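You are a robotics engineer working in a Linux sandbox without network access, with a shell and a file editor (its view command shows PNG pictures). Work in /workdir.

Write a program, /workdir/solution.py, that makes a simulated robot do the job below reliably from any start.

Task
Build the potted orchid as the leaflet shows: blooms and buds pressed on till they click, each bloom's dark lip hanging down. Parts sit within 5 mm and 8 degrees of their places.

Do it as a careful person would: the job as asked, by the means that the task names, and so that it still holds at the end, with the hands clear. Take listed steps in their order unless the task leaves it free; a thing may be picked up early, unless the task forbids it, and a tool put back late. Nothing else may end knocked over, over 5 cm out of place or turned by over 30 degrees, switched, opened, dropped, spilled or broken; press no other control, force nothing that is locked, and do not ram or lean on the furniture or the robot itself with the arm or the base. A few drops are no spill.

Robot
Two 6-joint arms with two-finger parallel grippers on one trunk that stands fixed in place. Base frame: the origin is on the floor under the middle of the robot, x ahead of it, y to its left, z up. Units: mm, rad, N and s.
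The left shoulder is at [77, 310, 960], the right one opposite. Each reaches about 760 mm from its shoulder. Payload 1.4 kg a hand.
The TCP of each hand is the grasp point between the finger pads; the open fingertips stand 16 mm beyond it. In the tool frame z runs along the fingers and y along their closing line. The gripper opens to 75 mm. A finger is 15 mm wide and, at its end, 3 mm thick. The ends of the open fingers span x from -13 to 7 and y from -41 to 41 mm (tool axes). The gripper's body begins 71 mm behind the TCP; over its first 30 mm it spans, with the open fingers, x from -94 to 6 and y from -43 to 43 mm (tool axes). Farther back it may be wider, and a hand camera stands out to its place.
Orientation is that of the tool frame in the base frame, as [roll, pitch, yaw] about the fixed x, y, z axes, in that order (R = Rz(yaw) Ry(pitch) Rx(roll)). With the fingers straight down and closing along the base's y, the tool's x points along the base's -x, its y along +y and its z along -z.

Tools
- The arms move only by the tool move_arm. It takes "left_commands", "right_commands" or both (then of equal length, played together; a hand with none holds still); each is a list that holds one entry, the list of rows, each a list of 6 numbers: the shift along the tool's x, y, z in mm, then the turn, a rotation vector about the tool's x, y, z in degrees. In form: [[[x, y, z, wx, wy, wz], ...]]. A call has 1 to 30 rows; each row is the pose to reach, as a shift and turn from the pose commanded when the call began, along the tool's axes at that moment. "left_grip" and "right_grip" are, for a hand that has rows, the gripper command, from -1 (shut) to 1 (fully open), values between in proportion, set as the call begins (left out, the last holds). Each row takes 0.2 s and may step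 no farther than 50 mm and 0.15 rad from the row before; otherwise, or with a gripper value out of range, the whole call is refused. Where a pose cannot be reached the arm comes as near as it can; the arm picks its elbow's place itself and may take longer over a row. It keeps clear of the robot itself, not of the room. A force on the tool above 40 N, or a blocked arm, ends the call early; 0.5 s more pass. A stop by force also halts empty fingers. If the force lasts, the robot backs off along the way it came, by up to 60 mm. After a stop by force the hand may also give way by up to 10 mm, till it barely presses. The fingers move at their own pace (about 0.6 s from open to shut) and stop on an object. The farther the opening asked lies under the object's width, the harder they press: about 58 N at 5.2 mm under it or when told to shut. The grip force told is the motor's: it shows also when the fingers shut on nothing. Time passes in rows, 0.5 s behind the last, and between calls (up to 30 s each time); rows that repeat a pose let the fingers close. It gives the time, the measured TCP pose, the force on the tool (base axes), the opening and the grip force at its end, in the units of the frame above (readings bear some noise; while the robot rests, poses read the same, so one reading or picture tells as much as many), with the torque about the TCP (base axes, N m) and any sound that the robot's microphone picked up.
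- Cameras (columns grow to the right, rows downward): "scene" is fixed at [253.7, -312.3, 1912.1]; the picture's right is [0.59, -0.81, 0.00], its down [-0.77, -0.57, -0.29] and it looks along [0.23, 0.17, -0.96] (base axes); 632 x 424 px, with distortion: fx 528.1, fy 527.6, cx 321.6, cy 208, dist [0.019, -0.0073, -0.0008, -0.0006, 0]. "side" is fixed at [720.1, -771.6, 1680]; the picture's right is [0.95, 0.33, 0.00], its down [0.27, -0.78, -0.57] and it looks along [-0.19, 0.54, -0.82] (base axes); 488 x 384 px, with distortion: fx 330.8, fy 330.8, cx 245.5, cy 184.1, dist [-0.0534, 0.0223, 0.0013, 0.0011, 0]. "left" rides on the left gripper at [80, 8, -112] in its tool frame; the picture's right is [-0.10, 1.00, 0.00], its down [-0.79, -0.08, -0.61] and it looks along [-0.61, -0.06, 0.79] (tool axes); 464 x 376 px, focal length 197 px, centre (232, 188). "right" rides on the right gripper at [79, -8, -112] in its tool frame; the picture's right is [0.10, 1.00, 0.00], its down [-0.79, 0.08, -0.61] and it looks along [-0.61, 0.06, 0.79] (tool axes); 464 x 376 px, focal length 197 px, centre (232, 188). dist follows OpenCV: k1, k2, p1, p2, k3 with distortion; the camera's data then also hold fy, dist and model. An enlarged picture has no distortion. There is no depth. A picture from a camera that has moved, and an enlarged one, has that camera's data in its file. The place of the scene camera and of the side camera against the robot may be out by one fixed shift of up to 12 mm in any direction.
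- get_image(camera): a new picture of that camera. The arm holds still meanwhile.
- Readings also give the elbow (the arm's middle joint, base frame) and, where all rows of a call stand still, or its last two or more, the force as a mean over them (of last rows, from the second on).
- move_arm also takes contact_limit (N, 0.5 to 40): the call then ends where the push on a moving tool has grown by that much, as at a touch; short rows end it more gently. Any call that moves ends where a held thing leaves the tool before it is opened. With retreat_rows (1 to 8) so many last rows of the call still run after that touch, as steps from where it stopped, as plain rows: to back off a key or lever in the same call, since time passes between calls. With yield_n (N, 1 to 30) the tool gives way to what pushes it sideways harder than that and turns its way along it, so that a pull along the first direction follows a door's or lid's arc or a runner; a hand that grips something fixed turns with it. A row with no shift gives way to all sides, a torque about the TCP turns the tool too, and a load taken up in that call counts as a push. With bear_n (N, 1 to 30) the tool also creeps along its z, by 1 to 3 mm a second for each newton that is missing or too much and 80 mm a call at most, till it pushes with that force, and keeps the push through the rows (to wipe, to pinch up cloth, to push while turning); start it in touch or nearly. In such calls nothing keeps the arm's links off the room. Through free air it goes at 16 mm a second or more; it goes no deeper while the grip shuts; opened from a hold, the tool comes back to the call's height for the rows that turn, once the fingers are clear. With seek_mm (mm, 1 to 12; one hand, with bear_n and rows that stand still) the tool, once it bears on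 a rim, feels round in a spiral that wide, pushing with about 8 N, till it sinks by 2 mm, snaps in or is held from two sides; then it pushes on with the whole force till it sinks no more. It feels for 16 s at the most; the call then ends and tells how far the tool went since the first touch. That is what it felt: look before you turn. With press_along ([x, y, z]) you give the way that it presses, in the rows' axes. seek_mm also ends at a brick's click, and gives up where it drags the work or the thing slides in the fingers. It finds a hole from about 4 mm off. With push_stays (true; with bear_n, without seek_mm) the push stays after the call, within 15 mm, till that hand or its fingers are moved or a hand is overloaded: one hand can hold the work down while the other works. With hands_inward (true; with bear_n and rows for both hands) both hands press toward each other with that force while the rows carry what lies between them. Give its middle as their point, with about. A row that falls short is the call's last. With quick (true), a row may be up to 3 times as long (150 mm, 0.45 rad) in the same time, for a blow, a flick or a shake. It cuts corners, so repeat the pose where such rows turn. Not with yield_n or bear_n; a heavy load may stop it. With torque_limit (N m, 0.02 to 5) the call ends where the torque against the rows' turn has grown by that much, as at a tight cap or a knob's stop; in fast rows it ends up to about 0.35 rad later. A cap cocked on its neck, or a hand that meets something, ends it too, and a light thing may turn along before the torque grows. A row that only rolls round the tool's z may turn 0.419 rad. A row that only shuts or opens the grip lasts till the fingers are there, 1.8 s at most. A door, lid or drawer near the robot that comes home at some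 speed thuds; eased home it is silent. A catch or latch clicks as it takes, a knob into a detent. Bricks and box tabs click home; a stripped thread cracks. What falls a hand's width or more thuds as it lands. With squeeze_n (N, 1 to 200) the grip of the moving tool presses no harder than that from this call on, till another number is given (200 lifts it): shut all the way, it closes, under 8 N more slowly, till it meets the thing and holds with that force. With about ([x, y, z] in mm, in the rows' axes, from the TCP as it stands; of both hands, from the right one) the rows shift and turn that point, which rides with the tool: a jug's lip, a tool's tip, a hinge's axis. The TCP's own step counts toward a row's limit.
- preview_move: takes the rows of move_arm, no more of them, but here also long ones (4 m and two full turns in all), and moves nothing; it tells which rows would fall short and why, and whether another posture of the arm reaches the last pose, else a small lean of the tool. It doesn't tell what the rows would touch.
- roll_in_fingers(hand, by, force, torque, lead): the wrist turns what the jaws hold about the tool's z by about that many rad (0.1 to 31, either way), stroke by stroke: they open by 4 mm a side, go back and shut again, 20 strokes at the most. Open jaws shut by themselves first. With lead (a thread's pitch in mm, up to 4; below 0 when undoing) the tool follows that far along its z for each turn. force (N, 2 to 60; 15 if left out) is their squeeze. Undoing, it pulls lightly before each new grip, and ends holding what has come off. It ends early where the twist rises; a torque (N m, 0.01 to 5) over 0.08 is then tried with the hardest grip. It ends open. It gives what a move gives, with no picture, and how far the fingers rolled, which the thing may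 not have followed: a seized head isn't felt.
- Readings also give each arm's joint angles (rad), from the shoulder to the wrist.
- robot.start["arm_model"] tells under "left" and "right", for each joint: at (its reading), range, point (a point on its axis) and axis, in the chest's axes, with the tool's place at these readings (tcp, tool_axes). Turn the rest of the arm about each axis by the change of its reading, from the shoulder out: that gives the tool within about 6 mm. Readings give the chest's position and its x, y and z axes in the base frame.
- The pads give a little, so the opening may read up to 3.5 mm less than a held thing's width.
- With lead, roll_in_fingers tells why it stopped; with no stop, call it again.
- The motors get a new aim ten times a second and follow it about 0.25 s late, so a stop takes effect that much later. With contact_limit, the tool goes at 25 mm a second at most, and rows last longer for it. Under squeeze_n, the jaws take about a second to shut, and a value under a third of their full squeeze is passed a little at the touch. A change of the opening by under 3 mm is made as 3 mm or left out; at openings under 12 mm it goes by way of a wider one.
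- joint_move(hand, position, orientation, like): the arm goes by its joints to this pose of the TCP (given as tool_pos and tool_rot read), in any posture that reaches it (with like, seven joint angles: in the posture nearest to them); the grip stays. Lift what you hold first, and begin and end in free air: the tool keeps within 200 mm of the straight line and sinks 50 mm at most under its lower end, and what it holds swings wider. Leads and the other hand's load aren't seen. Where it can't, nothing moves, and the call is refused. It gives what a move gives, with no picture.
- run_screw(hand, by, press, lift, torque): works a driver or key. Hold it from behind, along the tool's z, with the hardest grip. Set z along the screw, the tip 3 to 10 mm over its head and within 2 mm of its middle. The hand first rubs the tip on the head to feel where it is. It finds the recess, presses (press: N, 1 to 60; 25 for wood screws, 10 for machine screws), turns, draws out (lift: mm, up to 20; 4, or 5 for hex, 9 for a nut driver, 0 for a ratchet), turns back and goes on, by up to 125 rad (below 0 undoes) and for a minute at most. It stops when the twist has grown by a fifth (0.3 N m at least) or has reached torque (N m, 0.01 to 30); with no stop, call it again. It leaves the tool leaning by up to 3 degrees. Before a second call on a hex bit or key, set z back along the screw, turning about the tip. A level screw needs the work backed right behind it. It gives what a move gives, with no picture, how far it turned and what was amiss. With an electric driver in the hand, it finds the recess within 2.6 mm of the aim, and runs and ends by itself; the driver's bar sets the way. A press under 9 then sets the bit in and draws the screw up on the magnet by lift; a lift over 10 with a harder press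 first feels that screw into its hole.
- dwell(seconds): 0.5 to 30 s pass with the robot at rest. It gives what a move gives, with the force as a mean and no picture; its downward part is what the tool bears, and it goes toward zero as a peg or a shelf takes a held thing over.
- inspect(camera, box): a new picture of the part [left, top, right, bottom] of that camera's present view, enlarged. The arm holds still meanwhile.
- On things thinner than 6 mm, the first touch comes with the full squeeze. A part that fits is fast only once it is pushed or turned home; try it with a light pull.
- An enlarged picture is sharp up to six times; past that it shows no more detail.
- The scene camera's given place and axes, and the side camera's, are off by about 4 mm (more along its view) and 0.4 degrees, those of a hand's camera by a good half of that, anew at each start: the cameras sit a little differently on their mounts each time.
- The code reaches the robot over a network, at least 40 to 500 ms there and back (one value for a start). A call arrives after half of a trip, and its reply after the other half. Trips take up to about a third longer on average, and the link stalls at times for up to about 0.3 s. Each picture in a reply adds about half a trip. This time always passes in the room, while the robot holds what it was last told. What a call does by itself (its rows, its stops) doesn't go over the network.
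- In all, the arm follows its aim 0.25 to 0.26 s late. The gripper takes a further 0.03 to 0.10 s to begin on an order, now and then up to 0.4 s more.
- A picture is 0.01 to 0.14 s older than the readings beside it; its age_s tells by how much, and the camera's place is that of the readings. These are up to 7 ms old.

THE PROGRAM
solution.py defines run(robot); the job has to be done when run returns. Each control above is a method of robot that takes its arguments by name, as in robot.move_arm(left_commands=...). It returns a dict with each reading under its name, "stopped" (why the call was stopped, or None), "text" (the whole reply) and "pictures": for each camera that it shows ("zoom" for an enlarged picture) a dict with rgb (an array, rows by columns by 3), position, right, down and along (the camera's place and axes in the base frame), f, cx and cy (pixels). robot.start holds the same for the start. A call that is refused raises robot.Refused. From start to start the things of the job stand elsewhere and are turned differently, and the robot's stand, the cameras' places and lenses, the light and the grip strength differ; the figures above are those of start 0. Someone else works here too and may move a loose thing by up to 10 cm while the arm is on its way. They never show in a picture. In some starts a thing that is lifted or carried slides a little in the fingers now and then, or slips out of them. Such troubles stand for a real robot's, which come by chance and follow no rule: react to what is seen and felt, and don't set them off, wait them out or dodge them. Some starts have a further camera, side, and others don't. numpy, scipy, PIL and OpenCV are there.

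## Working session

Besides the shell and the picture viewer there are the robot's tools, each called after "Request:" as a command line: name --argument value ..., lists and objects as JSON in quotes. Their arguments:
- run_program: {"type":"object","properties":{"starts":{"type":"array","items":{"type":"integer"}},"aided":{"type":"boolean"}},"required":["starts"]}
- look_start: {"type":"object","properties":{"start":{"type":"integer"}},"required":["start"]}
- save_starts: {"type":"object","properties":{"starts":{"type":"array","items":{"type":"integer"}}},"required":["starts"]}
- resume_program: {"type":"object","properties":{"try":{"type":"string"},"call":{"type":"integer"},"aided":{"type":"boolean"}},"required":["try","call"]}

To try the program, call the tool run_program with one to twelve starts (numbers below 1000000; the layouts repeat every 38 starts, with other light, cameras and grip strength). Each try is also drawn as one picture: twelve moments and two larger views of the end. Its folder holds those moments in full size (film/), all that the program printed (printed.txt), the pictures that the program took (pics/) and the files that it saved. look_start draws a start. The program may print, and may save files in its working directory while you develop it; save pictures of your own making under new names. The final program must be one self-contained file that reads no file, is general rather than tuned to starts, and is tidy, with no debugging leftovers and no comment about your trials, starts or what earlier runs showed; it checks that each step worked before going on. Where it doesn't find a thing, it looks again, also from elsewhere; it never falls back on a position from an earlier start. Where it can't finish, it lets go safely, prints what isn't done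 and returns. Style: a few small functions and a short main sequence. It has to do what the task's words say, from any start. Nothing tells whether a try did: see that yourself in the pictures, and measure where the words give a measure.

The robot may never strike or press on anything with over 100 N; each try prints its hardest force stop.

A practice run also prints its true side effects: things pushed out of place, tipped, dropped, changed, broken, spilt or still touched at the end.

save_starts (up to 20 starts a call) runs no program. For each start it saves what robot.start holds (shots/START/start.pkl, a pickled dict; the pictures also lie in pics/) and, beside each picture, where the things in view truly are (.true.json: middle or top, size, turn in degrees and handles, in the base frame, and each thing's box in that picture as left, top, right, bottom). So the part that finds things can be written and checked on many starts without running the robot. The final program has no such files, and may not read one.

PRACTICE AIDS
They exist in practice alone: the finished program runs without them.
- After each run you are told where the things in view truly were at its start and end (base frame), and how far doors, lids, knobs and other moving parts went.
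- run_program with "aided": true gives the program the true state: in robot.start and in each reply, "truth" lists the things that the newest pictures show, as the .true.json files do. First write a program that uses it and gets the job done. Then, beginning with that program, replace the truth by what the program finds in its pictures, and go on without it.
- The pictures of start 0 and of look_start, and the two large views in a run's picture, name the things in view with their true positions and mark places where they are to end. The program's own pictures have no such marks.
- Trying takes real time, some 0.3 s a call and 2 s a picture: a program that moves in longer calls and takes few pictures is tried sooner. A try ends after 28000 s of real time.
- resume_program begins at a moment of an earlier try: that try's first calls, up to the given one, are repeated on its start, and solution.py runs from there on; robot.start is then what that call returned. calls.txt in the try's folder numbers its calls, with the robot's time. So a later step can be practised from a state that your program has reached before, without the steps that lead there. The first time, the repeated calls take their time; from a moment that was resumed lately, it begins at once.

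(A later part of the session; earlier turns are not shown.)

```bash
cd /workdir; cat dev/src/e_arm.py dev/src/f_space.py
```

```text
# ---------------------------------------------------------------- the arms

PLAY = np.array([[6.2, 5, 5, 9, 14, 11], [0, 2.1, 2.3, 8.5, 0, 0]]) / 1000  # how far friction leaves each joint behind, and more for each N m
SAG = np.array([[0, 2, 0, 0, 0, 0], [0, -0.6, -0.7, 0, 0, 0]]) / 1000  # how far each joint has to be aimed off, and more for each N m
LEVER = np.array([500, 500, 400, 250, 200, 100])  # mm of travel for each radian of a joint
STIFFNESS = np.array([80, 80, 80, 10, 10, 10]) * 1000.0  # N mm for each radian that a joint is held off its aim
FULL_WIDTH, LINK = 75.0, 44.0  # the fingers' widest opening, and the radius of the links


def finger_balls():
    """Balls (x, y, z, radius) that hold the finger whose inner face is at y = 0."""
    balls = []
    for z, r in (13.5, 2), (10, 2.2), (6, 2.5), (2, 2.8), (-3, 3), (-9, 3.4), (-16, 4.5), (-25, 6.5), (-36, 9), (-50, 12), (-62, 14):
        low, high, inner = (np.interp(-z, -FINGER[:, 0], FINGER[:, i]) for i in (1, 2, 3))
        n = int((high - low - 2 * r) / (1.7 * r)) + 2
        balls += [(x, inner + r - 0.3, z, r + max(-z - 12, 0) / 15) for x in np.linspace(low + r, high - r, n)]
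    return np.array(balls)


FINGER_BALLS = finger_balls()
BODY_BALLS = np.array([(x, y, -80, 11) for x in np.linspace(-85, -3, 7) for y in np.linspace(-35, 35, 6)]
                      + [(x, y, -96, 18) for x in np.linspace(-78, -10, 4) for y in (-30, 0, 30)]
                      + [(-44, 0, z, 38) for z in (-125, -150, -180)] + [(88, y, -122, 17) for y in (-8, 8)]
                      + [(x, 0, -126, 16) for x in (5, 32, 59)])


def hand_balls(widths):
    """For each opening, balls that hold the hand."""
    finger = FINGER_BALLS + np.multiply.outer(np.atleast_1d(widths), [[0, 0.5, 0, 0]])
    return np.concatenate([finger, finger * [1, -1, 1, 1], np.broadcast_to(BODY_BALLS, (len(finger), *BODY_BALLS.shape))], 1)


def carry(T, balls):
    """Balls moved by poses (n, 4, 4)."""
    points = apply(T, balls[..., :3])
    return np.concatenate([points, np.broadcast_to(balls[..., 3:], (*points.shape[:2], 1))], -1)


def between(A, B, share):
    """The pose that part of the way from A to B, on a straight line."""
    return A @ untwist(twist(inv(A) @ B) * share)


def pivoted(axis, degrees):
    """A turn about the middle of the pads, in the tool frame."""
    return shift(z=9) @ turn(axis, degrees) @ shift(z=-9)


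def thing_balls(model, T, radius=2.0):
    points = apply(T, model.skin(5))
    return np.c_[points, np.full(len(points), radius)]


class Trouble(Exception):
    """A step that didn't go as planned."""


class Arm:
    """One arm with its camera. Its poses and joint angles are the true ones, as far as they are calibrated."""

    def __init__(self, robot, side):
        self.robot, self.side = robot, side
        self.kin, self.nominal = Kinematics(robot.start, side), Kinematics(robot.start, side)
        self.offsets, self.backlash = np.zeros(6), 0.0
        self.trim, self.way = np.zeros(6), np.zeros(6)
        self.held, self.heard, self.adrift, self.setbacks, self.tried = None, "", False, [], []
        self.update(robot.start)
        self.goal, self.command = self.read, self.nominal.forward(self.read)
        self.mount = self.given_mount = inv(self.command) @ camera_of(robot.start["pictures"][side])

    def update(self, reply):
        self.angles = list(reply[self.side + "_joint angles"])
        T = self.nominal.forward(np.array(self.angles)[Kinematics.JOINTS])
        self.read = self.nominal.inverse(pose(T[:3, :3], reply[self.side + "_tool_pos"]))[0][0]
        self.width = reply[self.side + "_width"]
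        self.heard += "".join(line for line in reply["text"].splitlines() if "heard" in line)

    @property
    def q(self):
        return self.read + self.offsets + self.backlash * self.way * np.eye(6)[0]

    @property
    def T(self):
        return self.kin.forward(self.q)

    @property
    def aim(self):
        return self.kin.forward(self.goal + self.offsets)

    @property
    def eye(self):
        return self.T @ self.mount

    @property
    def load(self):
        return self.held and thing_balls(self.held.model, self.held.local)

    def joints(self, T):
        qs, margin = self.kin.inverse(T)
        if margin.min() < 0.005:
            raise Trouble(f"a place is beyond the {self.side} arm's reach")
        return qs if T.ndim == 3 else qs[0]

    def balls(self, qs, width=None, load=None):
        """Balls (n, k, 4) that hold the hand, the links and a load (balls in the tool frame)."""
        T, p, axes = self.kin.chain(qs)
        elbow = 0.82 * p[:, 2] + 0.18 * p[:, 3] + 0.2 * np.cross(p[:, 3] - p[:, 2], axes[:, 2])
        spans = ((p[:, 1], p[:, 2], (0.6, 0.8, 1)), (elbow, elbow + 28 * axes[:, 2], (-1, 1)), (elbow, p[:, 3], (0.2, 0.4, 0.6, 0.8, 1)),
                 (p[:, 3], p[:, 4], (0.5, 1)), (p[:, 4], p[:, 4] + 18 * axes[:, 4], (1,)))
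        links = np.stack([np.c_[a + (b - a) * share, np.full(len(T), LINK)] for a, b, shares in spans for share in shares], 1)
        hand = carry(T, hand_balls(self.width if width is None else width))
        return np.concatenate([hand, links] + ([] if load is None else [carry(T, load)]), 1)

    def send(self, poses, **options):
        """Command poses, in as many rows and calls as that takes."""
        rows = []
        for T in poses:
            last = rows[-1] if rows else self.command
            n = int(max(np.array(gap(last, T)) / (46, 8))) + 1
            rows += [between(last, T, (i + 1) / n) for i in range(n)]
        for chunk in np.array_split(np.array(rows), -(-len(rows) // 30)):
            steps = [(twist(inv(self.command) @ T) * np.repeat([1, 180 / np.pi], 3)).tolist() for T in chunk]
            reply = self.robot.move_arm(**{self.side + "_commands": [steps]}, **options)
            self.update(reply)
            self.command = chunk[-1]
            if reply["stopped"] or "out of reach" in reply["text"]:
                self.reset()
                raise Trouble(f"the {self.side} arm fell short: {reply['stopped'] or 'out of reach'}")

    def reset(self):
        """After a move that fell short, make the measured pose the commanded one."""
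        self.goal, self.command, self.way, self.adrift = self.read, self.nominal.forward(self.read), np.zeros(6), True
        position, orientation = self.command[:3, 3].tolist(), Rotation.from_matrix(self.command[:3, :3]).as_euler("xyz").tolist()
        with contextlib.suppress(self.robot.Refused):
            self.update(self.robot.joint_move(hand=self.side, position=position, orientation=orientation, like=self.angles))
            self.adrift = False

    def bearing(self, qs):
        """The torques (N m) that the arm's own weight puts on its joints."""
        T, p, axes = self.kin.chain(qs)
        masses = (1.2, (p[:, 1] + p[:, 2]) / 2, 1), (1.0, (p[:, 2] + p[:, 3]) / 2, 2), (0.6, p[:, 4], 3), (0.8, T[:, :3, 3] - 130 * T[:, :3, 2], 5)
        return sum(0.0098 * kg * np.sum(np.cross(at[:, None] - p, -Z) * axes, 2) * (np.arange(6) <= last) for kg, at, last in masses)

    def follow(self, path, learn=0.0, ahead=0.0):
        """Drive through joint angles, aiming past each by what friction holds back and by ahead; learn from where the arm ends."""
        if self.adrift:
            self.reset()
        aims, torques = [], self.bearing(path)
        plays, sags = PLAY[0] + PLAY[1] * np.abs(torques), SAG[0] + SAG[1] * torques + self.trim
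        for q, play, sag, more in zip(path - self.offsets, plays, sags, np.broadcast_to(ahead, path.shape)):
            way = np.where(np.abs(q - self.goal) > 2e-4, np.sign(q - self.goal), self.way)
            if not aims and (way != self.way).any():
                aims.append(self.goal + sag + play * way)
            self.way, self.goal = way, q
            aims.append(q + more + sag + play * way - self.backlash * way * np.eye(6)[0])
        self.send(self.nominal.chain(aims + aims[-1:])[0])
        self.trim = np.clip(self.trim + learn * (path[-1] - self.q), -0.015, 0.015)

    def line(self, A, B, step):
        """Joint angles that lead straight from one pose to another."""
        n = int(max(np.array(gap(A, B)) / (step, step / 2))) + 1
        return self.joints(np.array([between(A, B, (i + 1) / n) for i in range(n)]))

    def straight(self, T, step=4.0):
        self.follow(self.line(self.aim, T, step))

    def enter(self, T, way):
        """Go straight to a pose, and press on if the tool falls short along the way there."""
        self.straight(T, 3.5)
        for _ in range(2):
            short = (T[:3, 3] - self.T[:3, 3]) @ way
            if short > 1.3:
                self.straight(shift(*way * min(short, 4)) @ self.aim)

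    def back_off(self, mm):
        """Draw back along the fingers, as far as the joints allow."""
        qs, margin = self.kin.inverse(self.aim @ np.array([shift(z=-back) for back in np.linspace(0, mm, 7)]))
        self.follow(qs[:np.r_[margin[1:] > 0.005, False].argmin() + 1])

    def approach(self, T, back, tolerance, point, tries=4):
        """Come to a pose from a short way back, again and again until a point of the tool is that near across the way. Return the miss."""
        start, way = shift(*back) @ T, unit(back)
        path = self.line(start, T, 3.0)
        short = path[-1] - self.joints(start)
        path = path - np.outer(np.linspace(1, 0, len(path)), np.sign(short) * np.maximum(0.012 - np.abs(short), 0))
        for attempt in range(tries):
            self.follow(np.r_[self.line(self.aim, self.kin.forward(path[0]), 8.0), path], 0.7 if attempt < 2 else 0.4)
            miss = apply(self.T, point) - apply(T, point)
            miss = np.linalg.norm(miss - way * (miss @ way) * 0.7)
            if miss < tolerance:
                break
        return miss

    def relax(self):
        """Stop pressing, and stay where the tool is."""
        self.goal, self.way = self.read, np.zeros(6)
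        self.follow(self.q[None])

    def wiggle(self, T, way, radius, force=0.0):
        """Go to a pose while the wrist circles, which frees a held part that catches on the edge of its hole.

        A force is built up meanwhile, with which the part's origin presses on along that way; the circles grow with it.
        """
        i, (_, points, axes) = np.arange(1, 19), self.kin.chain(self.q)
        slopes = np.cross(axes[0], self.held.T[:3, 3] - points[0])
        levers = np.maximum(np.linalg.norm(np.cross(slopes[3:5], way), axis=1), 110)
        pushed = force * np.minimum(i / 8, 1)
        circle = (radius + 0.6 * pushed) * np.minimum(np.minimum(i, i[-1] - i) / 2.5, 1) * np.exp(2j * np.pi * i / 9)
        path = np.linspace(self.goal + self.offsets, self.joints(T), len(i) + 1)[1:]
        path[:, 3:5] += np.c_[circle.real, circle.imag] / levers
        self.follow(path, ahead=np.outer(pushed, slopes @ way / STIFFNESS))
        if force:
            self.relax()

    def grip(self, width, force=200):
        """Open or shut the fingers, pressing no harder than that."""
        options = {self.side + "_grip": float(np.clip(2 * width / FULL_WIDTH - 1, -1, 1)), "squeeze_n": force}
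        self.send([self.command], **options)
        for _ in range(6):
            before = self.width
            if width and abs(before - width) < 1.5:
                return
            self.send([self.command])
            if abs(self.width - before) < 0.3:
                return

    def slacken(self):
        """Keep hold, but as lightly as the fingers can."""
        for force in 4, 1:
            self.send([self.command] * 3, **{self.side + "_grip": -1, "squeeze_n": force})

    def take(self, thing):
        self.held = thing
        thing.attach(self)

    def let_go(self, opening, parent=None):
        self.held.attach(parent)
        self.held = None
        self.grip(opening)


# ---------------------------------------------------------------- keeping clear

ROBOT_BOXES = [((-300, -450, 0), (180, 450, 874)), ((-90, -50, 0), (20, 50, 1800)), ((-300, 500, 0), (215, 1000, 920)),
               ((0, 240, 0), (125, 360, 1010)), ((0, -360, 0), (125, -240, 1010))]
ROOM = 14.0  # mm kept free around an arm that travels
LINK_ROOM = 17.0  # mm more kept between a link and the things or the other arm
BALL_SIZES = np.array([3.5, 8, 12, 18, 38, LINK])


def box_distance(points, low, high):
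    out = np.maximum(np.asarray(low) - points, points - np.asarray(high))
    return np.linalg.norm(np.maximum(out, 0), axis=-1) + np.minimum(out.max(-1), 0)


def past_robot(eyes, point):
    """Whether the lines of sight from some places to a point miss the robot's stand."""
    rays = point + np.multiply.outer(np.linspace(0.1, 1, 12), eyes - point)
    return np.all([box_distance(rays, *corners).min(0) > 0 for corners in ROBOT_BOXES], 0)


def gap_to(tree, balls, enough):
    """The gap between each ball and some points, counted up to a limit."""
    gaps = np.full(balls.shape[:-1], float(enough))
    for group in balls[..., 3] < 10, balls[..., 3] >= 10:
        part = balls[group]
        gaps[group] = tree.query(part[:, :3], distance_upper_bound=part[:, 3].max(initial=0) + enough)[0] - part[:, 3]
    return np.minimum(gaps, enough)


class Space:
    """The table, the robot's stand, some things and perhaps the balls of another arm, none smaller than berth, as obstacles."""

    def __init__(self, table, things, balls=None, margin=0.0, berth=12.0):
        self.table, self.margin = table, margin
        self.stand, self.flat = [(np.eye(4), *corners) for corners in ROBOT_BOXES], [(np.eye(4), (*table[0], 0), (*table[1], TABLE))]
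        self.flat += [(inv(t.T), t.model.vertices.min(0), t.model.vertices.max(0)) for t in things if t.kind in FIXTURES]
        self.trees = [(cKDTree(np.concatenate([np.zeros((1, 3))] + [t.skin for t in things if t.kind not in FIXTURES + ("leaflet",)])), 0)]
        self.trees += [(cKDTree(t.skin), 15) for t in things if t.kind == "leaflet"]
        if balls is not None:
            sizes = np.maximum(BALL_SIZES[np.searchsorted(BALL_SIZES, balls[:, 3])], berth)
            self.trees += [(cKDTree(balls[sizes == size, :3]), size) for size in set(sizes)]

    def clearance(self, balls, enough=25.0, furniture=True):
        """For sets of balls (n, k, 4), the least gap of each to the obstacles, counted up to a limit."""
        links, balls = balls[..., 3:] == LINK, balls + [0, 0, 0, self.margin]
        wide = balls + [0, 0, 0, LINK_ROOM]
        guarded = np.where(links, wide, balls)
        gaps = np.min([gap_to(tree, wide if thick == LINK else guarded, enough + thick) - thick for tree, thick in self.trees], 0)
        low, back = balls[..., 2] - balls[..., 3] < TABLE + 30 + enough, balls[..., 0] - balls[..., 3] < 215 + enough
        for boxes, near, spare in ((self.flat, low, 0), (self.stand, back, self.margin + 8)) if furniture else ():
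            for T, *corners in boxes:
                gaps[near] = np.minimum(gaps[near], box_distance(apply(T, balls[near, :3]), *corners) - balls[near, 3] + spare)
        return gaps.min(1)

    def room(self, arm, poses, width, load=None, enough=ROOM):
        """For tool poses: the clearance of the arm, or a number far below zero where it can't reach."""
        qs, margin = arm.kin.inverse(poses)
        gaps = np.full(len(qs), -99.0)
        reached = np.flatnonzero(margin > 0.045)
        for part in np.array_split(reached, len(reached) // 400 + 1) if len(reached) else ():
            gaps[part] = self.clearance(arm.balls(qs[part], np.broadcast_to(width, len(qs))[part], load), enough)
        return gaps


def travel(a, b):
    return np.linalg.norm((a - b) * LEVER, axis=-1)


def waypoints(arm, ends, n=500):
    """Joint angles to try on the way: behind and above its ends at first, then farther and farther afield."""
    rng = np.random.default_rng(0)
    near = [shift(z=up) @ T @ shift(z=-back) for up, back in ((0, 50), (50, 0), (70, 70), (0, 120), (150, 0)) for T in arm.kin.chain(ends)[0]]
    qs, margin = arm.kin.inverse(np.array(near))
    mixed = ends[0] + rng.uniform(-0.3, 1.3, (n, 6)).clip(0, 1) * (ends[1] - ends[0])
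    spread = np.linspace(0.2, 0.7, n)[:, None]
    far = (mixed + spread * (rng.normal(size=(n, 6)) - np.eye(6)[1])).clip(*(arm.kin.range + [0.08, -0.08]).T)
    return np.r_[qs[margin > 0.06], far]


def way_out(arm, space, q):
    """Joint angles that lead in a straight line from q to where the arm has room, without coming nearer to anything."""
    T, options = arm.kin.forward(q), []
    for i, way in enumerate(unit([-T[:3, 2], Z, Z - T[:3, 2], *(side * T[:3, a] for a in (0, 1) for side in (1, -1))])):
        poses = np.array([shift(*way * mm) @ T for mm in range(0, 100, 6)])
        room = space.room(arm, poses, arm.width, arm.load)
        room[np.maximum.accumulate(np.maximum.accumulate(room) - room) > 1.5] = -FAR
        options.append((room.max() - room.argmax() / 8 - i / 3, poses[:room.argmax() + 1]))
        if room.max() >= ROOM and not i:
            break
    return arm.kin.inverse(max(options, key=lambda option: option[0])[1])[0]


def find_route(arm, space, start, goal, overhang):
    """Joint angles between which the arm can travel in straight joint moves, or None. A tree of ways grows from either end.

    What the hand carries keeps over the table, but for that overhang.
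    """
    ends, load = np.array([start, goal]), arm.load
    at_ends = space.clearance(arm.balls(ends, load=load))

    def inland(qs):
        return inside(space.table, arm.kin.chain(qs)[0][:, :3, 3]) if arm.held else np.zeros(len(qs))

    shore = min(*inland(ends), 80) - overhang

    def advance(a, b):
        """b if the way there is free, else a place short of the obstacle."""
        qs = np.linspace(a, b, int(travel(a, b) / np.clip(at_ends.min() + space.margin, 5, 12)) + 2)
        need = np.minimum(ROOM, (at_ends - 1.5 + 0.15 * travel(qs[:, None], ends)).min(1))
        for i in range(0, len(qs), 16):
            part = np.s_[i:i + 16]
            blocked = (space.clearance(arm.balls(qs[part], load=load), ROOM) < need[part]) | (inland(qs[part]) < shore)
            if blocked.any():
                return qs[max(i + blocked.argmax() - 4, 0)]
        return b

    def extend(tree, target):
        way = min(tree, key=lambda way: travel(way[-1], target))
        tree.append(way + [advance(way[-1], target)])
        return tree[-1]

    def shorten(route):
        k = next(k for k in range(len(route) - 1, 0, -1) if k == 1 or advance(route[0], route[k]) is route[k])
        return [route[0]] + (shorten(route[k:]) if k < len(route) - 1 else [route[k]])

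    if advance(start, goal) is goal:
        return ends
    trees = [[start]], [[goal]]
    for i, target in enumerate(waypoints(arm, ends) if at_ends.min() + space.margin > -8 else ()):
        one = extend(trees[i % 2], target)
        two = extend(trees[1 - i % 2], one[-1])
        if two[-1] is one[-1]:
            route = (one + two[-2::-1])[::1 - 2 * (i % 2)]
            for _ in range(2):
                route = shorten([q for a, b in zip(route, route[1:]) for q in np.linspace(a, b, 3, endpoint=False)] + route[-1:])[::-1]
            return np.array(route)
    return None


def paced(route, step=42.0):
    """Joint angles along a route that start and end gently and slow down at its corners."""
    rows = []
    for a, b in zip(route, route[1:]):
        t = np.linspace(0, 1, int(travel(a, b) / step) + 3)[1:]
        rows.append(a + np.outer(0.3 * t + 0.7 * t * t * (3 - 2 * t), b - a))
    return np.concatenate(rows)
```

```bash
cd /workdir; cat dev/src/g_cell.py; cat dev/hook.py dev/states.py dev/build.sh
```

```text
# ---------------------------------------------------------------- the robot among the things

PARKS = np.array([(-0.6, -0.9, 2.3, 1.1, 1.57, 0), (0.25, -0.9, 2.3, 1.1, 1.57, 0)])
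DOWNWARD = np.array([turn(Z, yaw) @ turn(Y, -tilt) @ turn(Y, 180) @ turn(Z, roll)
                     for yaw in range(-120, 121, 15) for tilt in range(4, 110, 12) for roll in range(-90, 91, 30)])


class Cell:
    """Both arms, the cameras and what is known about the things."""

    def __init__(self, robot):
        self.robot, self.arms = robot, [Arm(robot, side) for side in SIDES]
        self.lenses = {name: robot.start["pictures"][name] for name in ("scene", *SIDES)}
        self.whites = {name: grey_of(picture["rgb"]) for name, picture in self.lenses.items()}
        self.scene, self.table, self.place, self.things, self.missed = camera_of(self.lenses["scene"]), None, None, [], []
        self.seated, self.done, self.fruitless, self.rng = {}, set(), [], np.random.default_rng(0)

    def all(self, kind):
        return [thing for thing in self.things if thing.kind == kind]

    def loose(self, kind):
        return [thing for thing in self.all(kind) if thing.loose]

    def one(self, kind):
        if not self.all(kind):
            raise Trouble(f"the {kind} isn't in sight")
        return self.all(kind)[0]

    @property
    def pot(self):
        return self.one("pot")

    @property
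    def plant(self):
        return [self.pot, *self.seated.values()]

    def forget(self, thing):
        """Give up a thing that isn't where it was, with all that sits on it."""
        for part in [t for t in self.things if t.parent is thing]:
            self.forget(part)
        self.things.remove(thing)
        self.seated = {seat: part for seat, part in self.seated.items() if part is not thing}
        self.done &= set(self.seated)

    def other(self, arm):
        return self.arms[arm is self.arms[0]]

    def nearer(self, point):
        return self.arms[int(point[1] < 0)]

    def space(self, without=(), more=(), **options):
        """The obstacles that no hand holds."""
        left_out = [arm.held for arm in self.arms] + list(without)
        return Space(self.table, [t for t in self.things if t not in left_out] + list(more), **options)

    def around(self, arm, margin=0.0):
        """The obstacles for an arm, among them the other arm."""
        other = self.other(arm)
        return self.space(balls=other.balls(other.q, load=other.load)[0], margin=margin)

    def go(self, arm, q, margin=0.0, yields=True):
        """Travel to joint angles, around whatever is in the way; the other arm makes room if it may."""
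        other = self.other(arm)
        yields = yields and not other.held
        if yields and Space(self.table, [], other.balls(other.q)[0]).clearance(arm.balls(q, load=arm.load), 60, False)[0] < 60:
            self.park(other)
        for overhang in 15, 300:
            space = self.around(arm, margin)
            out, back = way_out(arm, space, arm.q), way_out(arm, space, q)[::-1]
            route = find_route(arm, space, out[-1], back[0], overhang)
            if route is not None:
                arm.trim = np.zeros(6)
                return arm.follow(np.r_[out[1:], paced(route), back[1:]])
            if yields:
                self.park(other)
        raise Trouble(f"the {arm.side} arm has no free way")

    def park(self, arm, which=0):
        if travel(arm.q, PARKS[which]) > 80:
            self.go(arm, PARKS[which], yields=False)

    def photo(self, arm, point, radius, marks=()):
        """An enlarged view of a point's surroundings from an arm's camera, whose place is set right by marks: (model, pose) pairs."""
        lens, c = self.lenses[arm.side], apply(inv(arm.eye), point)
        size = np.array(lens["rgb"].shape[1::-1])
        half = size / 2 * np.clip(2 * radius * lens["f"] / max(c[2], 1) / size[1], 1 / 6, 1)
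        centre = np.clip(c[:2] / max(c[2], 1) * lens["f"] + [lens["cx"], lens["cy"]], half, size - half)
        picture = self.robot.inspect(camera=arm.side, box=np.round(np.r_[centre - half, centre + half]).astype(int).tolist())["pictures"]["zoom"]
        arm.read = arm.nominal.inverse(camera_of(picture) @ inv(arm.given_mount))[0][0]
        view, other = View(picture, self.whites[arm.side], arm.eye), self.other(arm)
        view.focus = point
        view.cover_balls(arm.balls(arm.q)[0] + [0, 0, 0, 0.7])
        view.hide(PALM, arm.T)
        if marks:
            view.camera = view.camera @ shift(*-sighted_shift(view, marks, 15))
        view.cover_balls(other.balls(other.q)[0] + [0, 0, 0, 1 if marks else 3])
        return view

    def shapes(self, thing):
        """The models and poses of a thing and of all that sits on it."""
        return [(thing.model, thing.T)] + [shape for part in self.things if part.parent is thing for shape in self.shapes(part)]

    def masked(self, view, thing):
        """A view with what other things hide of a thing left out."""
        view = view.copy()
        if thing.kind == "pot":
            walls = apply(thing.T, MODELS["walls"].skin(2))
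            view.cover(walls[(walls - thing.middle)[:, :2] @ unit((view.camera[:3, 3] - thing.middle)[:2]) > 25], 2)
        for other in self.things:
            near = np.linalg.norm(np.cross(other.middle - thing.middle, unit(thing.middle - view.camera[:3, 3])))
            if other is not thing and other.kind not in ("leaflet", "pad", "board") and near < thing.model.radius + other.model.radius + 10:
                view.cover(other.skin, other.model.spacing)
        return view

    def estimates(self, things, views, poses=None):
        """First guesses of the poses of things; how far off each may be depends on what holds it."""
        found = []
        for thing, T in zip(things, poses or [thing.T for thing in things]):
            base, middle = found[0] if found and thing.parent is things[0] else None, thing.model.middle
            if base:
                prior = leeway(thing.local, (0.8, 0.8, 3), (3, 3, 6))
            elif thing.kind == "pot":
                T = upright(T, 7)
                prior = leeway(T, (3, 3, 2), (0.1, 0.1, 2), SOIL * Z)
            elif isinstance(thing.parent, Arm):
                prior = leeway(thing.local, (3, 2, 3), (3, 6, 3), apply(inv(thing.local), 9 * Z))
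            elif thing.kind in STEMS and thing.parent:
                prior = leeway(T, 2.5, (1, 1, 4), STEMS[thing.kind][0])
            else:
                prior = leeway(T, 6, 7, middle)
            found.append(Estimate(thing.model, T, prior, [self.masked(view, thing) for view in views], base))
        return found

    def survey(self):
        """Look over the table with the scene camera, and add what isn't known yet, but not where close looks have twice found nothing."""
        height, width = self.lenses["scene"]["rgb"].shape[:2]
        boxes = [[round(k) for k in (i * width / 3, j * height / 3, (i + 1) * width / 3, (j + 1) * height / 3)] for j in range(3) for i in range(3)]
        view = View(mosaic([self.robot.inspect(camera="scene", box=b)["pictures"]["zoom"] for b in boxes]), self.whites["scene"], self.scene)
        for arm in self.arms:
            view.cover_balls(arm.balls(arm.q)[0] + [0, 0, 0, 8])
        if self.table is None:
            self.table, self.things = find_table(view), [find_leaflet(view)]
        for one, other in itertools.combinations(self.missed, 2):
            if np.linalg.norm(one.middle - other.middle) < 15:
                view.hide(one.model, one.T, 3 * view.scale(one.middle))
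        find_things(view, self.things, self.table)
        for pot in self.all("pot"):
            if pot.T[0, 0] < 0:
                pot.T = pot.T @ turn(Z, 180)

    def viewpoints(self, arm, point, ahead, space, room=ROOM):
        """Joint angles from which an arm has a point at that place in its tool frame, and the lines of sight."""
        poses = shift(*point) @ DOWNWARD @ shift(*-np.asarray(ahead, float))
        qs, margin = arm.kin.inverse(poses)
        poses, qs = poses[margin > 0.1], qs[margin > 0.1]
        eyes = (poses @ arm.mount)[:, :3, 3]
        free = (space.room(arm, poses, arm.width, arm.load, room) >= room) & past_robot(eyes, point)
        return qs[free], unit(point - eyes[free])


def solve_calibration(cell, sightings, fingers, seen):
    """The arms' errors and the pot's pose that best explain the pictures of the pot and of the fingers."""
    own_spread = np.r_[np.full(6, 0.04), 0.002, np.full(3, 1.6), np.full(3, 0.005), np.full(3, 12.0), np.full(3, 0.02)]
    spread = np.r_[own_spread, own_spread, 10, 10, 4, 0.003, 0.003, 0.01, 1, 1, 0.3, 0.001, 0.001, 0.005]

    def adopt(p):
        for arm, own in zip(cell.arms, p[:38].reshape(2, 19)):
            arm.offsets, arm.backlash, arm.mount = own[:6], own[6], arm.given_mount @ untwist(own[7:13])
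            arm.kin.range = arm.nominal.range + np.c_[own[:6].clip(0, None), own[:6].clip(None, 0)]
            foot = arm.kin.points[0]
            arm.kin.base = untwist(p[38:44]) @ shift(*foot) @ untwist(own[13:]) @ shift(*-foot)
        cell.pot.T = seen @ untwist(p[44:])

    def misses(p):
        adopt(p * spread)
        terms = [p]
        for arm in cell.arms:
            qs = [read + arm.offsets + arm.backlash * way * np.eye(6)[0] for read, way, _, _ in sightings[arm.side]]
            for T, (_, _, M, root) in zip(arm.kin.chain(qs)[0] if qs else (), sightings[arm.side]):
                terms.append(root @ twist(inv(T @ arm.mount @ M) @ cell.pot.T))
            terms += [root @ twist(inv(arm.mount @ M)) for M, root in fingers[arm.side]]
        return np.concatenate(terms)

    adopt(least_squares(misses, np.zeros(len(spread)), loss="soft_l1", f_scale=3, max_nfev=20).x * spread)


def in_camera(estimate):
    """An estimate's pose in its one camera's frame, and the root of its information matrix."""
    return inv(estimate.views[0].camera) @ estimate.T, np.linalg.cholesky(inv(estimate.covariance)).T


def sight_pot(cell, arm, doubt):
    view, pot = cell.photo(arm, apply(cell.pot.T, SOIL * Z), 65 + doubt), cell.pot
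    view.doubt = np.array([0.5, 0.5, 0.5, 0.0015, 0.0015, 0.0015])
    view = cell.masked(view, pot)
    T = slide(view, pot.model, pot.T, doubt, np.arange(-3, 4) * doubt / 30)
    found, = fit([Estimate(pot.model, T, leeway(T, 25, 6, SOIL * Z), [view])], (20, 14, 10, 6, 4, 3, 3))
    return [(arm.read, arm.way, *in_camera(found))] if found.share > 0.6 else []


def sight_fingers(cell, arm):
    """Pictures of an arm's own fingertips against a bare part of the table."""
    spots = box(cell.table[0, 0] + np.arange(100, 500, 40), np.linspace(cell.table[0, 1] + 70, cell.table[1, 1] - 70, 26), [TABLE])
    taken = cKDTree(np.concatenate([t.model.skin(12) @ t.T[:3, :3].T + t.T[:3, 3] for t in cell.things])[:, :2]).query(spots[:, :2])[0]
    for spot in spots[np.argsort(0.1 * np.linalg.norm(spots - arm.kin.points[0], axis=1) - np.minimum(taken, 120))]:
        qs, _ = cell.viewpoints(arm, spot, -arm.mount[:3, 3] * 1.2, cell.around(arm), 40)
        if len(qs):
            cell.go(arm, qs[travel(qs, arm.q).argmin()])
            break
    found = []
    for width in (60, 25):
        arm.grip(width)
        view = cell.photo(arm, apply(arm.T, -5 * Z), 0.45 * width + 15)
        view.rgb, view.doubt = view.rgb / np.percentile(view.rgb, 90, axis=(0, 1)).astype(np.float32), view.doubt / 4
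        view.depth[:] = FAR
        estimate, = fit([Estimate(gripper_model(arm.width), arm.T, leeway(arm.T, 4, 1), [view])], (24, 16, 10, 6, 4, 3))
        found += [in_camera(estimate)] if estimate.share > 0.6 else []
    return found


def calibrate(cell):
    """Find how far the arms and cameras are off their readings, by looking at the pot from many postures."""
    sightings, fingers, seen = {side: [] for side in SIDES}, {side: [] for side in SIDES}, cell.pot.T
    for arm in cell.arms:
        visited = [PARKS[0]]
        for i in range(14):
            known = len(sightings[arm.side])
            margin, ahead = (45, 240) if known < 3 else (15, (110, 200)[i % 2])
            qs, sights = cell.viewpoints(arm, apply(cell.pot.T, SOIL * Z), (15, 0, ahead), cell.around(arm, margin))
            qs = qs[sights[:, 2] < -0.55]
            if known < 8 and len(qs):
                novelty = np.linalg.norm((qs[:, None] - visited) * [3, 1.5, 1.5, 1.5, 1.5, 0.7], axis=2).min(1)
                visited.append(qs[novelty.argmax() if known else np.abs(qs[:, 3:] - [0, 1.57, 0]).sum(1).argmin()])
                with contextlib.suppress(Trouble):
                    cell.go(arm, visited[-1], margin)
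                    sightings[arm.side] += sight_pot(cell, arm, 70 if known < 2 else 40 if known < 4 else 12)
                    solve_calibration(cell, sightings, fingers, seen)
        if len(sightings[arm.side]) < 6:
            raise Trouble(f"the {arm.side} camera doesn't find the pot")
        fingers[arm.side] = sight_fingers(cell, arm)
        solve_calibration(cell, sightings, fingers, seen)
        cell.park(arm)
    error = (cell.pot.T - seen)[:2, 3]
    cell.scene, cell.table = shift(*error) @ cell.scene, cell.table + error
    for thing in cell.things:
        if thing is not cell.pot:
            thing.T = shift(*error) @ thing.T


DEPTH=[0]
def brief(a):
    if isinstance(a,Arm): return a.side
    if isinstance(a,Thing): return '%s@%s'%(a.kind,a.middle.round().astype(int))
    if isinstance(a,Seat): return '#%d %s'%(SEATS.index(a),a.kind)
    if isinstance(a,(list,tuple)) and len(a)<4: return '['+','.join(filter(None,map(brief,a)))+']'
    if isinstance(a,(str,int,bool,np.integer,np.bool_)): return str(a)
    if isinstance(a,float): return '%.1f'%a
    if isinstance(a,np.ndarray) and a.shape==(4,4): return 'T%s'%a[:3,3].round()
    if isinstance(a,Station): return 'S%s'%a.poses[0,:3,3].round()
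    return ''
def note(*a): print(' '*DEPTH[0]+'[%d|%d]'%(R[0].n,R[0].last['t']),*a)
def traced(name,result=False):
    f=globals()[name]
    @functools.wraps(f)
    def g(*a,**k):
        note(name,*filter(None,map(brief,a))); DEPTH[0]+=1; c=time.process_time()
        try:
            r=f(*a,**k)
            if result: note('->',brief(r),'cpu %.1f'%(time.process_time()-c))
            return r
        except Trouble as e:
            if not getattr(e,'told',0): note('TROUBLE',e); e.told=1
            raise
        finally: DEPTH[0]-=1
    globals()[name]=g
for _n in 'find_stray calibrate place_pot clear_away build_step review free_hands search sweep examine grasp check_hold lay_down move_aside drag_pot put_in regrip release hand_over ease_off rake lift'.split(): traced(_n)
for _n in 'choose_pot_place find_stopover find_meeting find_spare_place pinch check_seat watch comes_along'.split(): traced(_n,True)
_refine=refine; LAST=[]
def refine(estimates):
    LAST.append(_refine(estimates)); return LAST[-1]
_locate=locate
def locate(cell,things,views):
    before=[t.T for t in things]; name='f%04d'%R[0].n; st=record(cell,things,views); LAST.clear()
    ok=_locate(cell,things,views); same=[e for e in LAST if len(e)==len(things)]
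    last=same[-1] if len(things)>1 else next((e for e in same[::-1] if np.allclose(e[0].T,things[0].T)),same[0])
    save_fit(last,name); st['ok']=ok; st['after']=[t.T for t in things]
    note('locate',ok,*['%s %.2f %s'%(t.kind,e.share,rel(b,t.T).round(1)) for t,e,b in zip(things,last,before)])
    return ok
_offset=Seat.offset
def _off(s,thing,base):
    r=_offset(s,thing,base); note('   offset %.1f %.1f %.1fdeg'%r,rel(base.T@s.T,thing.T).round(1)); return r
Seat.offset=_off
_grip=Arm.grip
def _g(s,width,force=200):
    _grip(s,width,force)
    if not width: note('shut',s.side,force,'N width',s.width)
Arm.grip=_g
def _moved(name):
    f=getattr(Arm,name)
    def g(s,T,*a,**k):
        r=f(s,T,*a,**k); note(name,s.side,a[2:3] if name=='wiggle' else '','miss',(s.T[:3,3]-T[:3,3]).round(1),'%.1fdeg'%gap(s.T,T)[1],'F',R[0].last[s.side+'_contact_force']); return r
    setattr(Arm,name,g)
for _n in 'approach wiggle enter'.split(): _moved(_n)
_take=Arm.take
def _t(s,thing):
    _take(s,thing); note('take',s.side,thing.kind,'tcp in thing',inv(thing.local)[:3,3].round(1),'z',inv(thing.local)[:3,2],'y',inv(thing.local)[:3,1],'tilt %.0f'%angle(s.T[:3,2],-Z))
Arm.take=_t
_attempt=attempt
def attempt(cell,step,*details,**k):
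    CELL[0]=cell; checkpoint(cell,'c_'+step.__name__+''.join('%02d'%SEATS.index(d) for d in details)+'b'*os.path.exists('c_review.pkl'))
    return _attempt(cell,step,*details,**k)
CELL=[None]
def guarded(f,*a):
    try: f(*a)
    except Exception: print(traceback.format_exc()); say(traceback.format_exc()[-600:])
    say('done',len(CELL[0].done),'troubles',LIMIT['seen'],'calls',R[0].n,'t',R[0].last['t'],'pics',R[0].pics,'cpu',round(time.process_time()),'real',round(time.time()-T00))
_run=run
def run(robot): guarded(_run,Counted(robot))
LIMIT=dict(troubles=14,real=11000,seen=0)
_recover=free_hands
def free_hands(cell):
    LIMIT['seen']+=1
    if LIMIT['seen']>LIMIT['troubles']: checkpoint(cell,'c_end'); raise RuntimeError('too many troubles')
    _recover(cell)
_attempt2=attempt
def attempt(cell,step,*details,**k):
    if time.time()-T00>LIMIT['real']: checkpoint(cell,'c_end'); raise RuntimeError('time')
    return _attempt2(cell,step,*details,**k)
TRACE=[]
_send=Arm.send
def _s(s,poses,**k):
    try: _send(s,poses,**k)
    finally: TRACE.append((R[0].n,s.side,s.nominal.inverse(np.array(poses))[0].astype(np.float32),s.read,s.width,R[0].last[s.side+'_contact_force']))
Arm.send=_s
_guarded=guarded
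def guarded(f,*a):
    _guarded(f,*a); pickle.dump(TRACE,open('trace.pkl','wb')); pickle.dump(STATES,open('states.pkl','wb'))

# ---- record the inputs of every locate for offline tests
import sys
STATES=[]
_photo=Cell.photo
def _ph(s,arm,point,radius,marks=()):
    v=_photo(s,arm,point,radius,marks); v.call=R[0].n; v.side=arm and arm.side; v.qs=[(a.read.copy(),a.way.copy(),a.width) for a in s.arms]; return v
Cell.photo=_ph
def record(cell,things,views):
    up=lambda t: t.parent.side if isinstance(t.parent,Arm) else cell.things.index(t.parent) if t.parent in cell.things else None
    f=sys._getframe(); names=[]; seat=None
    while f:
        names.append(f.f_code.co_name); seat=seat or (f.f_locals.get('seat') if isinstance(f.f_locals.get('seat'),Seat) else None); f=f.f_back
    STATES.append(dict(n=R[0].n,things=[(t.kind,t.local.copy(),up(t),t.clicked) for t in cell.things],idx=[cell.things.index(t) for t in things],
        views=[(v.call,v.side,v.doubt.copy(),v.qs) for v in views],arms=[(a.read.copy(),a.way.copy(),a.width) for a in cell.arms],seat=seat and SEATS.index(seat),
        seated={SEATS.index(s):cell.things.index(t) for s,t in cell.seated.items()},stack=[n for n in names if n not in('g','locate','record','look','guarded','attempt','run')]))
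    return STATES[-1]
#!/bin/bash
cd /workdir; cat dev/src/*.py > solution.py
if [ -n "$1" ]; then cat dev/debug.py >> solution.py; for f in "$@"; do cat dev/$f.py >> solution.py; done; fi
python -m py_compile solution.py
```

```bash
cd /workdir; export OMP_NUM_THREADS=1 OPENBLAS_NUM_THREADS=1; cat dev/off.py; time python dev/f30.py; cat dev/debug.py; ls runs | tail -12
```

```text
exec(open('/workdir/dev/common.py').read())
class FakeRobot:
    def __init__(s,n): s.start=pickle.load(open(f'/workdir/shots/{n}/start.pkl','rb'))
def offline(n):
    if n>=20:
        cell=restore(sorted(glob.glob(f'/workdir/runs/*_start{n}/c_place_pot.pkl'))[0])
        for a in cell.arms: a.read=a.goal=PARKS[0].copy(); a.tried=[]; a.setbacks=[]
        cell.place=None
        return cell
    cell=Cell(FakeRobot(n)); L,cell.table=pickle.load(open(f'/workdir/dev/layout{n}.pkl','rb')); cell.things=[Thing(k,T) for k,T in L]
    for t in cell.things:
        if t.kind in STEMS:
            m=t.middle; R=frame(Z,t.T[:3,0]); t.T=settle(t.kind,shift(*m)@R@shift(*-t.model.middle),cell.things)
    for a in cell.arms: a.read=a.goal=PARKS[0].copy()
    return cell

def cached_place(cell,n):
    p=f'/tmp/place{n}{sys.argv[0][-6:-3]}.pkl'
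    if not os.path.exists(p): pickle.dump(choose_pot_place(cell),open(p,'wb'))
    return pickle.load(open(p,'rb'))
[[  0.95   0.33   0.   759.58]
 [ -0.33   0.95  -0.01 -92.99]
 [ -0.01   0.01   1.   739.99]
 [  0.     0.     0.     1.  ]] [[  0.98   0.2    0.   821.74]
 [ -0.2    0.98   0.    92.61]] [array([ 7.33,  9.78, -2.53]), array([-8.51, -9.41,  0.71])] [  59.9 -299.9  919.1]
[759.72 -92.86 758.29]
54 0 [-0.13 -0.08  0.07  0.17] [-99.   -99.     8.98   8.98] [-99.   -99.     6.03   6.03]
54 90 [-0.07  0.08  0.18  0.25] [-99.    12.    12.    11.77] [-99.     6.03   6.03   6.03]
54 -90 [-0.08  0.08  0.18  0.24] [-99.   -11.46  -5.54  11.31] [-99.   -11.46  -5.54   6.04]
54 60 [-0.1  -0.05  0.13  0.21] [-99. -99.  12.  12.] [-99.   -99.     6.03   6.03]
54 -60 [-0.11 -0.05  0.13  0.21] [-99.   -99.    -7.69   8.26] [-99.   -99.    -7.69   6.04]
58 0 [-0.1  -0.03  0.14  0.21] [-99.   -99.    -2.21  -2.21] [-99.   -99.    -2.21  -2.21]
58 90 [-0.05  0.13  0.21  0.27] [-99.     7.95   8.06   9.09] [-99.     6.03   6.03   6.03]
58 -90 [-0.06  0.12  0.21  0.27] [-99.   -12.03  -1.91  12.  ] [-99.   -12.03  -1.91   6.05]
58 60 [-0.08  0.08  0.18  0.24] [-99.  12.  12.  12.] [-99.     6.03   6.03   6.03]
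58 -60 [-0.08  0.07  0.17  0.24] [-99.    -8.24  -5.69  11.17] [-99.    -8.24  -5.69   6.04]
62 0 [-0.07  0.09  0.18  0.25] [-99.   -13.38 -13.38 -13.38] [-99.   -13.38 -13.38 -13.38]
62 90 [0.04 0.16 0.23 0.29] [-99.     3.67   4.09   6.52] [-99.     3.67   4.09   6.03]
62 -90 [0.04 0.15 0.23 0.28] [-99.   -12.73   1.03  12.  ] [-99.   -12.73   1.03   6.05]
62 60 [-0.06  0.13  0.21  0.27] [-99.  12.  12.  12.] [-99.     6.03   6.03   6.03]
62 -60 [-0.06  0.12  0.2   0.27] [-99.    -9.07  -2.24  12.  ] [-99.    -9.07  -2.24   6.05]
66 0 [-0.05  0.13  0.21  0.27] [-99.   -24.48 -24.48 -24.48] [-99.   -24.48 -24.48 -24.48]
66 90 [0.08 0.18 0.24 0.3 ] [-3.42 -0.63  0.1   3.96] [-3.42 -0.63  0.1   3.96]
66 -90 [0.07 0.17 0.24 0.29] [-12.05 -12.73   2.73  12.  ] [-12.05 -12.73   2.73   6.05]
66 60 [0.04 0.16 0.23 0.29] [-99.     9.39   9.39   9.39] [-99.     6.04   6.04   6.03]
66 -60 [0.04 0.15 0.23 0.28] [-99.    -9.63   1.32   9.4 ] [-99.    -9.63   1.32   6.05]
70 0 [0.06 0.17 0.24 0.29] [-35.45 -35.45 -35.45 -35.45] [-35.45 -35.45 -35.45 -35.45]
70 90 [0.1  0.19 0.25 0.3 ] [-9.26 -5.13 -3.75  1.62] [-9.26 -5.13 -3.75  1.62]
70 -90 [0.09 0.18 0.25 0.3 ] [-12.03 -11.07   4.51   6.  ] [-12.03 -11.07   4.51   6.  ]
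70 60 [0.08 0.18 0.24 0.3 ] [-0.61 -0.61 -0.62 -0.62] [-3.18 -0.61 -0.62 -0.62]
70 -60 [0.08 0.17 0.24 0.3 ] [ -9.32 -10.11  -0.6   -0.6 ] [ -9.32 -10.11  -0.6   -0.6 ]
74 0 [0.1  0.19 0.25 0.31] [-46.24 -46.24 -46.24 -46.24] [-46.24 -46.24 -46.24 -46.24]
74 90 [0.1  0.19 0.25 0.3 ] [-10.61 -10.2   -7.12  -0.87] [-10.61 -10.2   -7.12  -0.87]
74 -90 [0.1  0.19 0.25 0.3 ] [-12.03  -8.99  -0.86  -0.86] [-12.03  -8.99  -0.86  -0.86]
74 60 [0.1  0.19 0.25 0.31] [-10.61 -10.61 -10.61 -10.61] [-10.61 -10.61 -10.61 -10.61]
74 -60 [0.1  0.19 0.25 0.3 ] [-10.59 -10.59 -10.59 -10.59] [-10.59 -10.59 -10.59 -10.59]
78 0 [0.12 0.2  0.26 0.31] [-56.8 -56.8 -56.8 -56.8] [-56.8 -56.8 -56.8 -56.8]
78 90 [0.1  0.19 0.25 0.3 ] [-15.68 -14.93  -9.03  -7.69] [-15.68 -14.93  -9.03  -7.69]
78 -90 [0.1  0.18 0.25 0.3 ] [-12.2   -7.68  -7.68  -7.68] [-12.2   -7.68  -7.68  -7.68]
78 60 [0.11 0.19 0.26 0.31] [-20.54 -20.54 -20.54 -20.54] [-20.54 -20.54 -20.54 -20.54]
78 -60 [0.11 0.19 0.25 0.31] [-20.53 -20.53 -20.53 -20.53] [-20.53 -20.53 -20.53 -20.53]
None 1.2796039581298828 None


# ================= dev only
import pickle,time,json,os,traceback
from PIL import Image
np.set_printoptions(precision=2,suppress=True,linewidth=200)
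say=print
def print(*a,**k):
    with open('log.txt','a') as f: say(*a,**k,file=f)
class Counted:
    def __init__(s,robot,n=0): s.r=robot; s.n=n; s.start=robot.start; s.Refused=robot.Refused; s.truth=robot.start.get('truth'); s.last=robot.start; s.pics=0; R[0]=s
    def __getattr__(s,name):
        def f(**k):
            r=getattr(s.r,name)(**k); s.n+=1; s.last=r if 't' in r and name!='inspect' else s.last; s.pics+=name=='inspect'
            if r.get('truth') and r['pictures']: s.truth=r['truth']
            for line in r['text'].split('\n'):
                if name!='inspect' and not line.startswith(('t:','left_','right_','chest')) and 'joints allow' not in line and 'stops so far' not in line and line.strip(): print('  [%d] TXT'%s.n,line[:200])
            return r
        return f
R=[None]
class _P(pickle.Pickler):
    def persistent_id(s,o):
        if isinstance(o,type) and globals().get(o.__name__) is o and not o.__module__.startswith(('scipy','numpy','PIL')): return ('c',o.__name__)
        if isinstance(o,Counted): return ('r',0)
        if isinstance(o,Model):
            for k,m in MODELS.items():
                if m is o: return ('m',k)
        if isinstance(o,Seat): return ('s',SEATS.index(o))
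def checkpoint(cell,name,extra=None):
    cell.extra=extra; cell.n=cell.robot.n; lenses=cell.lenses
    cell.lenses={k:dict(v,rgb=np.zeros((*v['rgb'].shape[:2],0),np.uint8)) for k,v in lenses.items()}
    with open(name+'.pkl','wb') as f: _P(f).dump(cell)
    cell.lenses=lenses
    print('CHECKPOINT',name,'call',cell.n,'t',round(cell.robot.last['t']),'pics',cell.robot.pics,'cpu',round(time.process_time()),'real',round(time.time()-T00))
T00=time.time()
def restore(path,robot=None):
    r=robot and Counted(robot)
    class U(pickle.Unpickler):
        def persistent_load(s,p): return globals()[p[1]] if p[0]=='c' else r if p[0]=='r' else MODELS[p[1]] if p[0]=='m' else SEATS[p[1]]
    cell=U(open(path,'rb')).load()
    if r: r.n=cell.n
    return cell
def overlay(estimates,j):
    view=estimates[0].views[j]; img=np.clip(view.rgb*150,0,255).astype(np.uint8).copy()
    for e,col in zip(estimates,((255,255,0),(0,255,255),(255,0,0))):
        a,n,c=outline(e.views[j],e.model,e.T,4)
        for x,y in np.round(e.views[j].project(apply(e.T,a))).astype(int):
            if 0<=x<img.shape[1] and 0<=y<img.shape[0]: img[y,x]=col
    cv2.putText(img,' '.join('%.2f'%e.share for e in estimates),(3,14),0,0.5,(255,255,0),1)
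    return img
def save_fit(estimates,name):
    ims=[overlay(estimates,j) for j in range(len(estimates[0].views))]; h=max(i.shape[0] for i in ims)
    Image.fromarray(np.concatenate([np.pad(i,((0,h-i.shape[0]),(0,0),(0,0))) for i in ims],1)).save(name+'.jpg',quality=85)
def rel(A,B): return twist(inv(A)@B)*[1,1,1,57.3,57.3,57.3]
def snap(cell,arm,point,radius,name):
    v=cell.photo(arm,point,radius); Image.fromarray(np.clip(v.rgb*150,0,255).astype(np.uint8)).save(name+'.jpg',quality=88); return v
040_start1
040_start10
040_start12
040_start3
041_start0
041_start1
041_start14
041_start6
042_start20
042_start21
042_start22
042_start23
real	0m2.156s
user	0m1.999s
sys	0m0.098s
```

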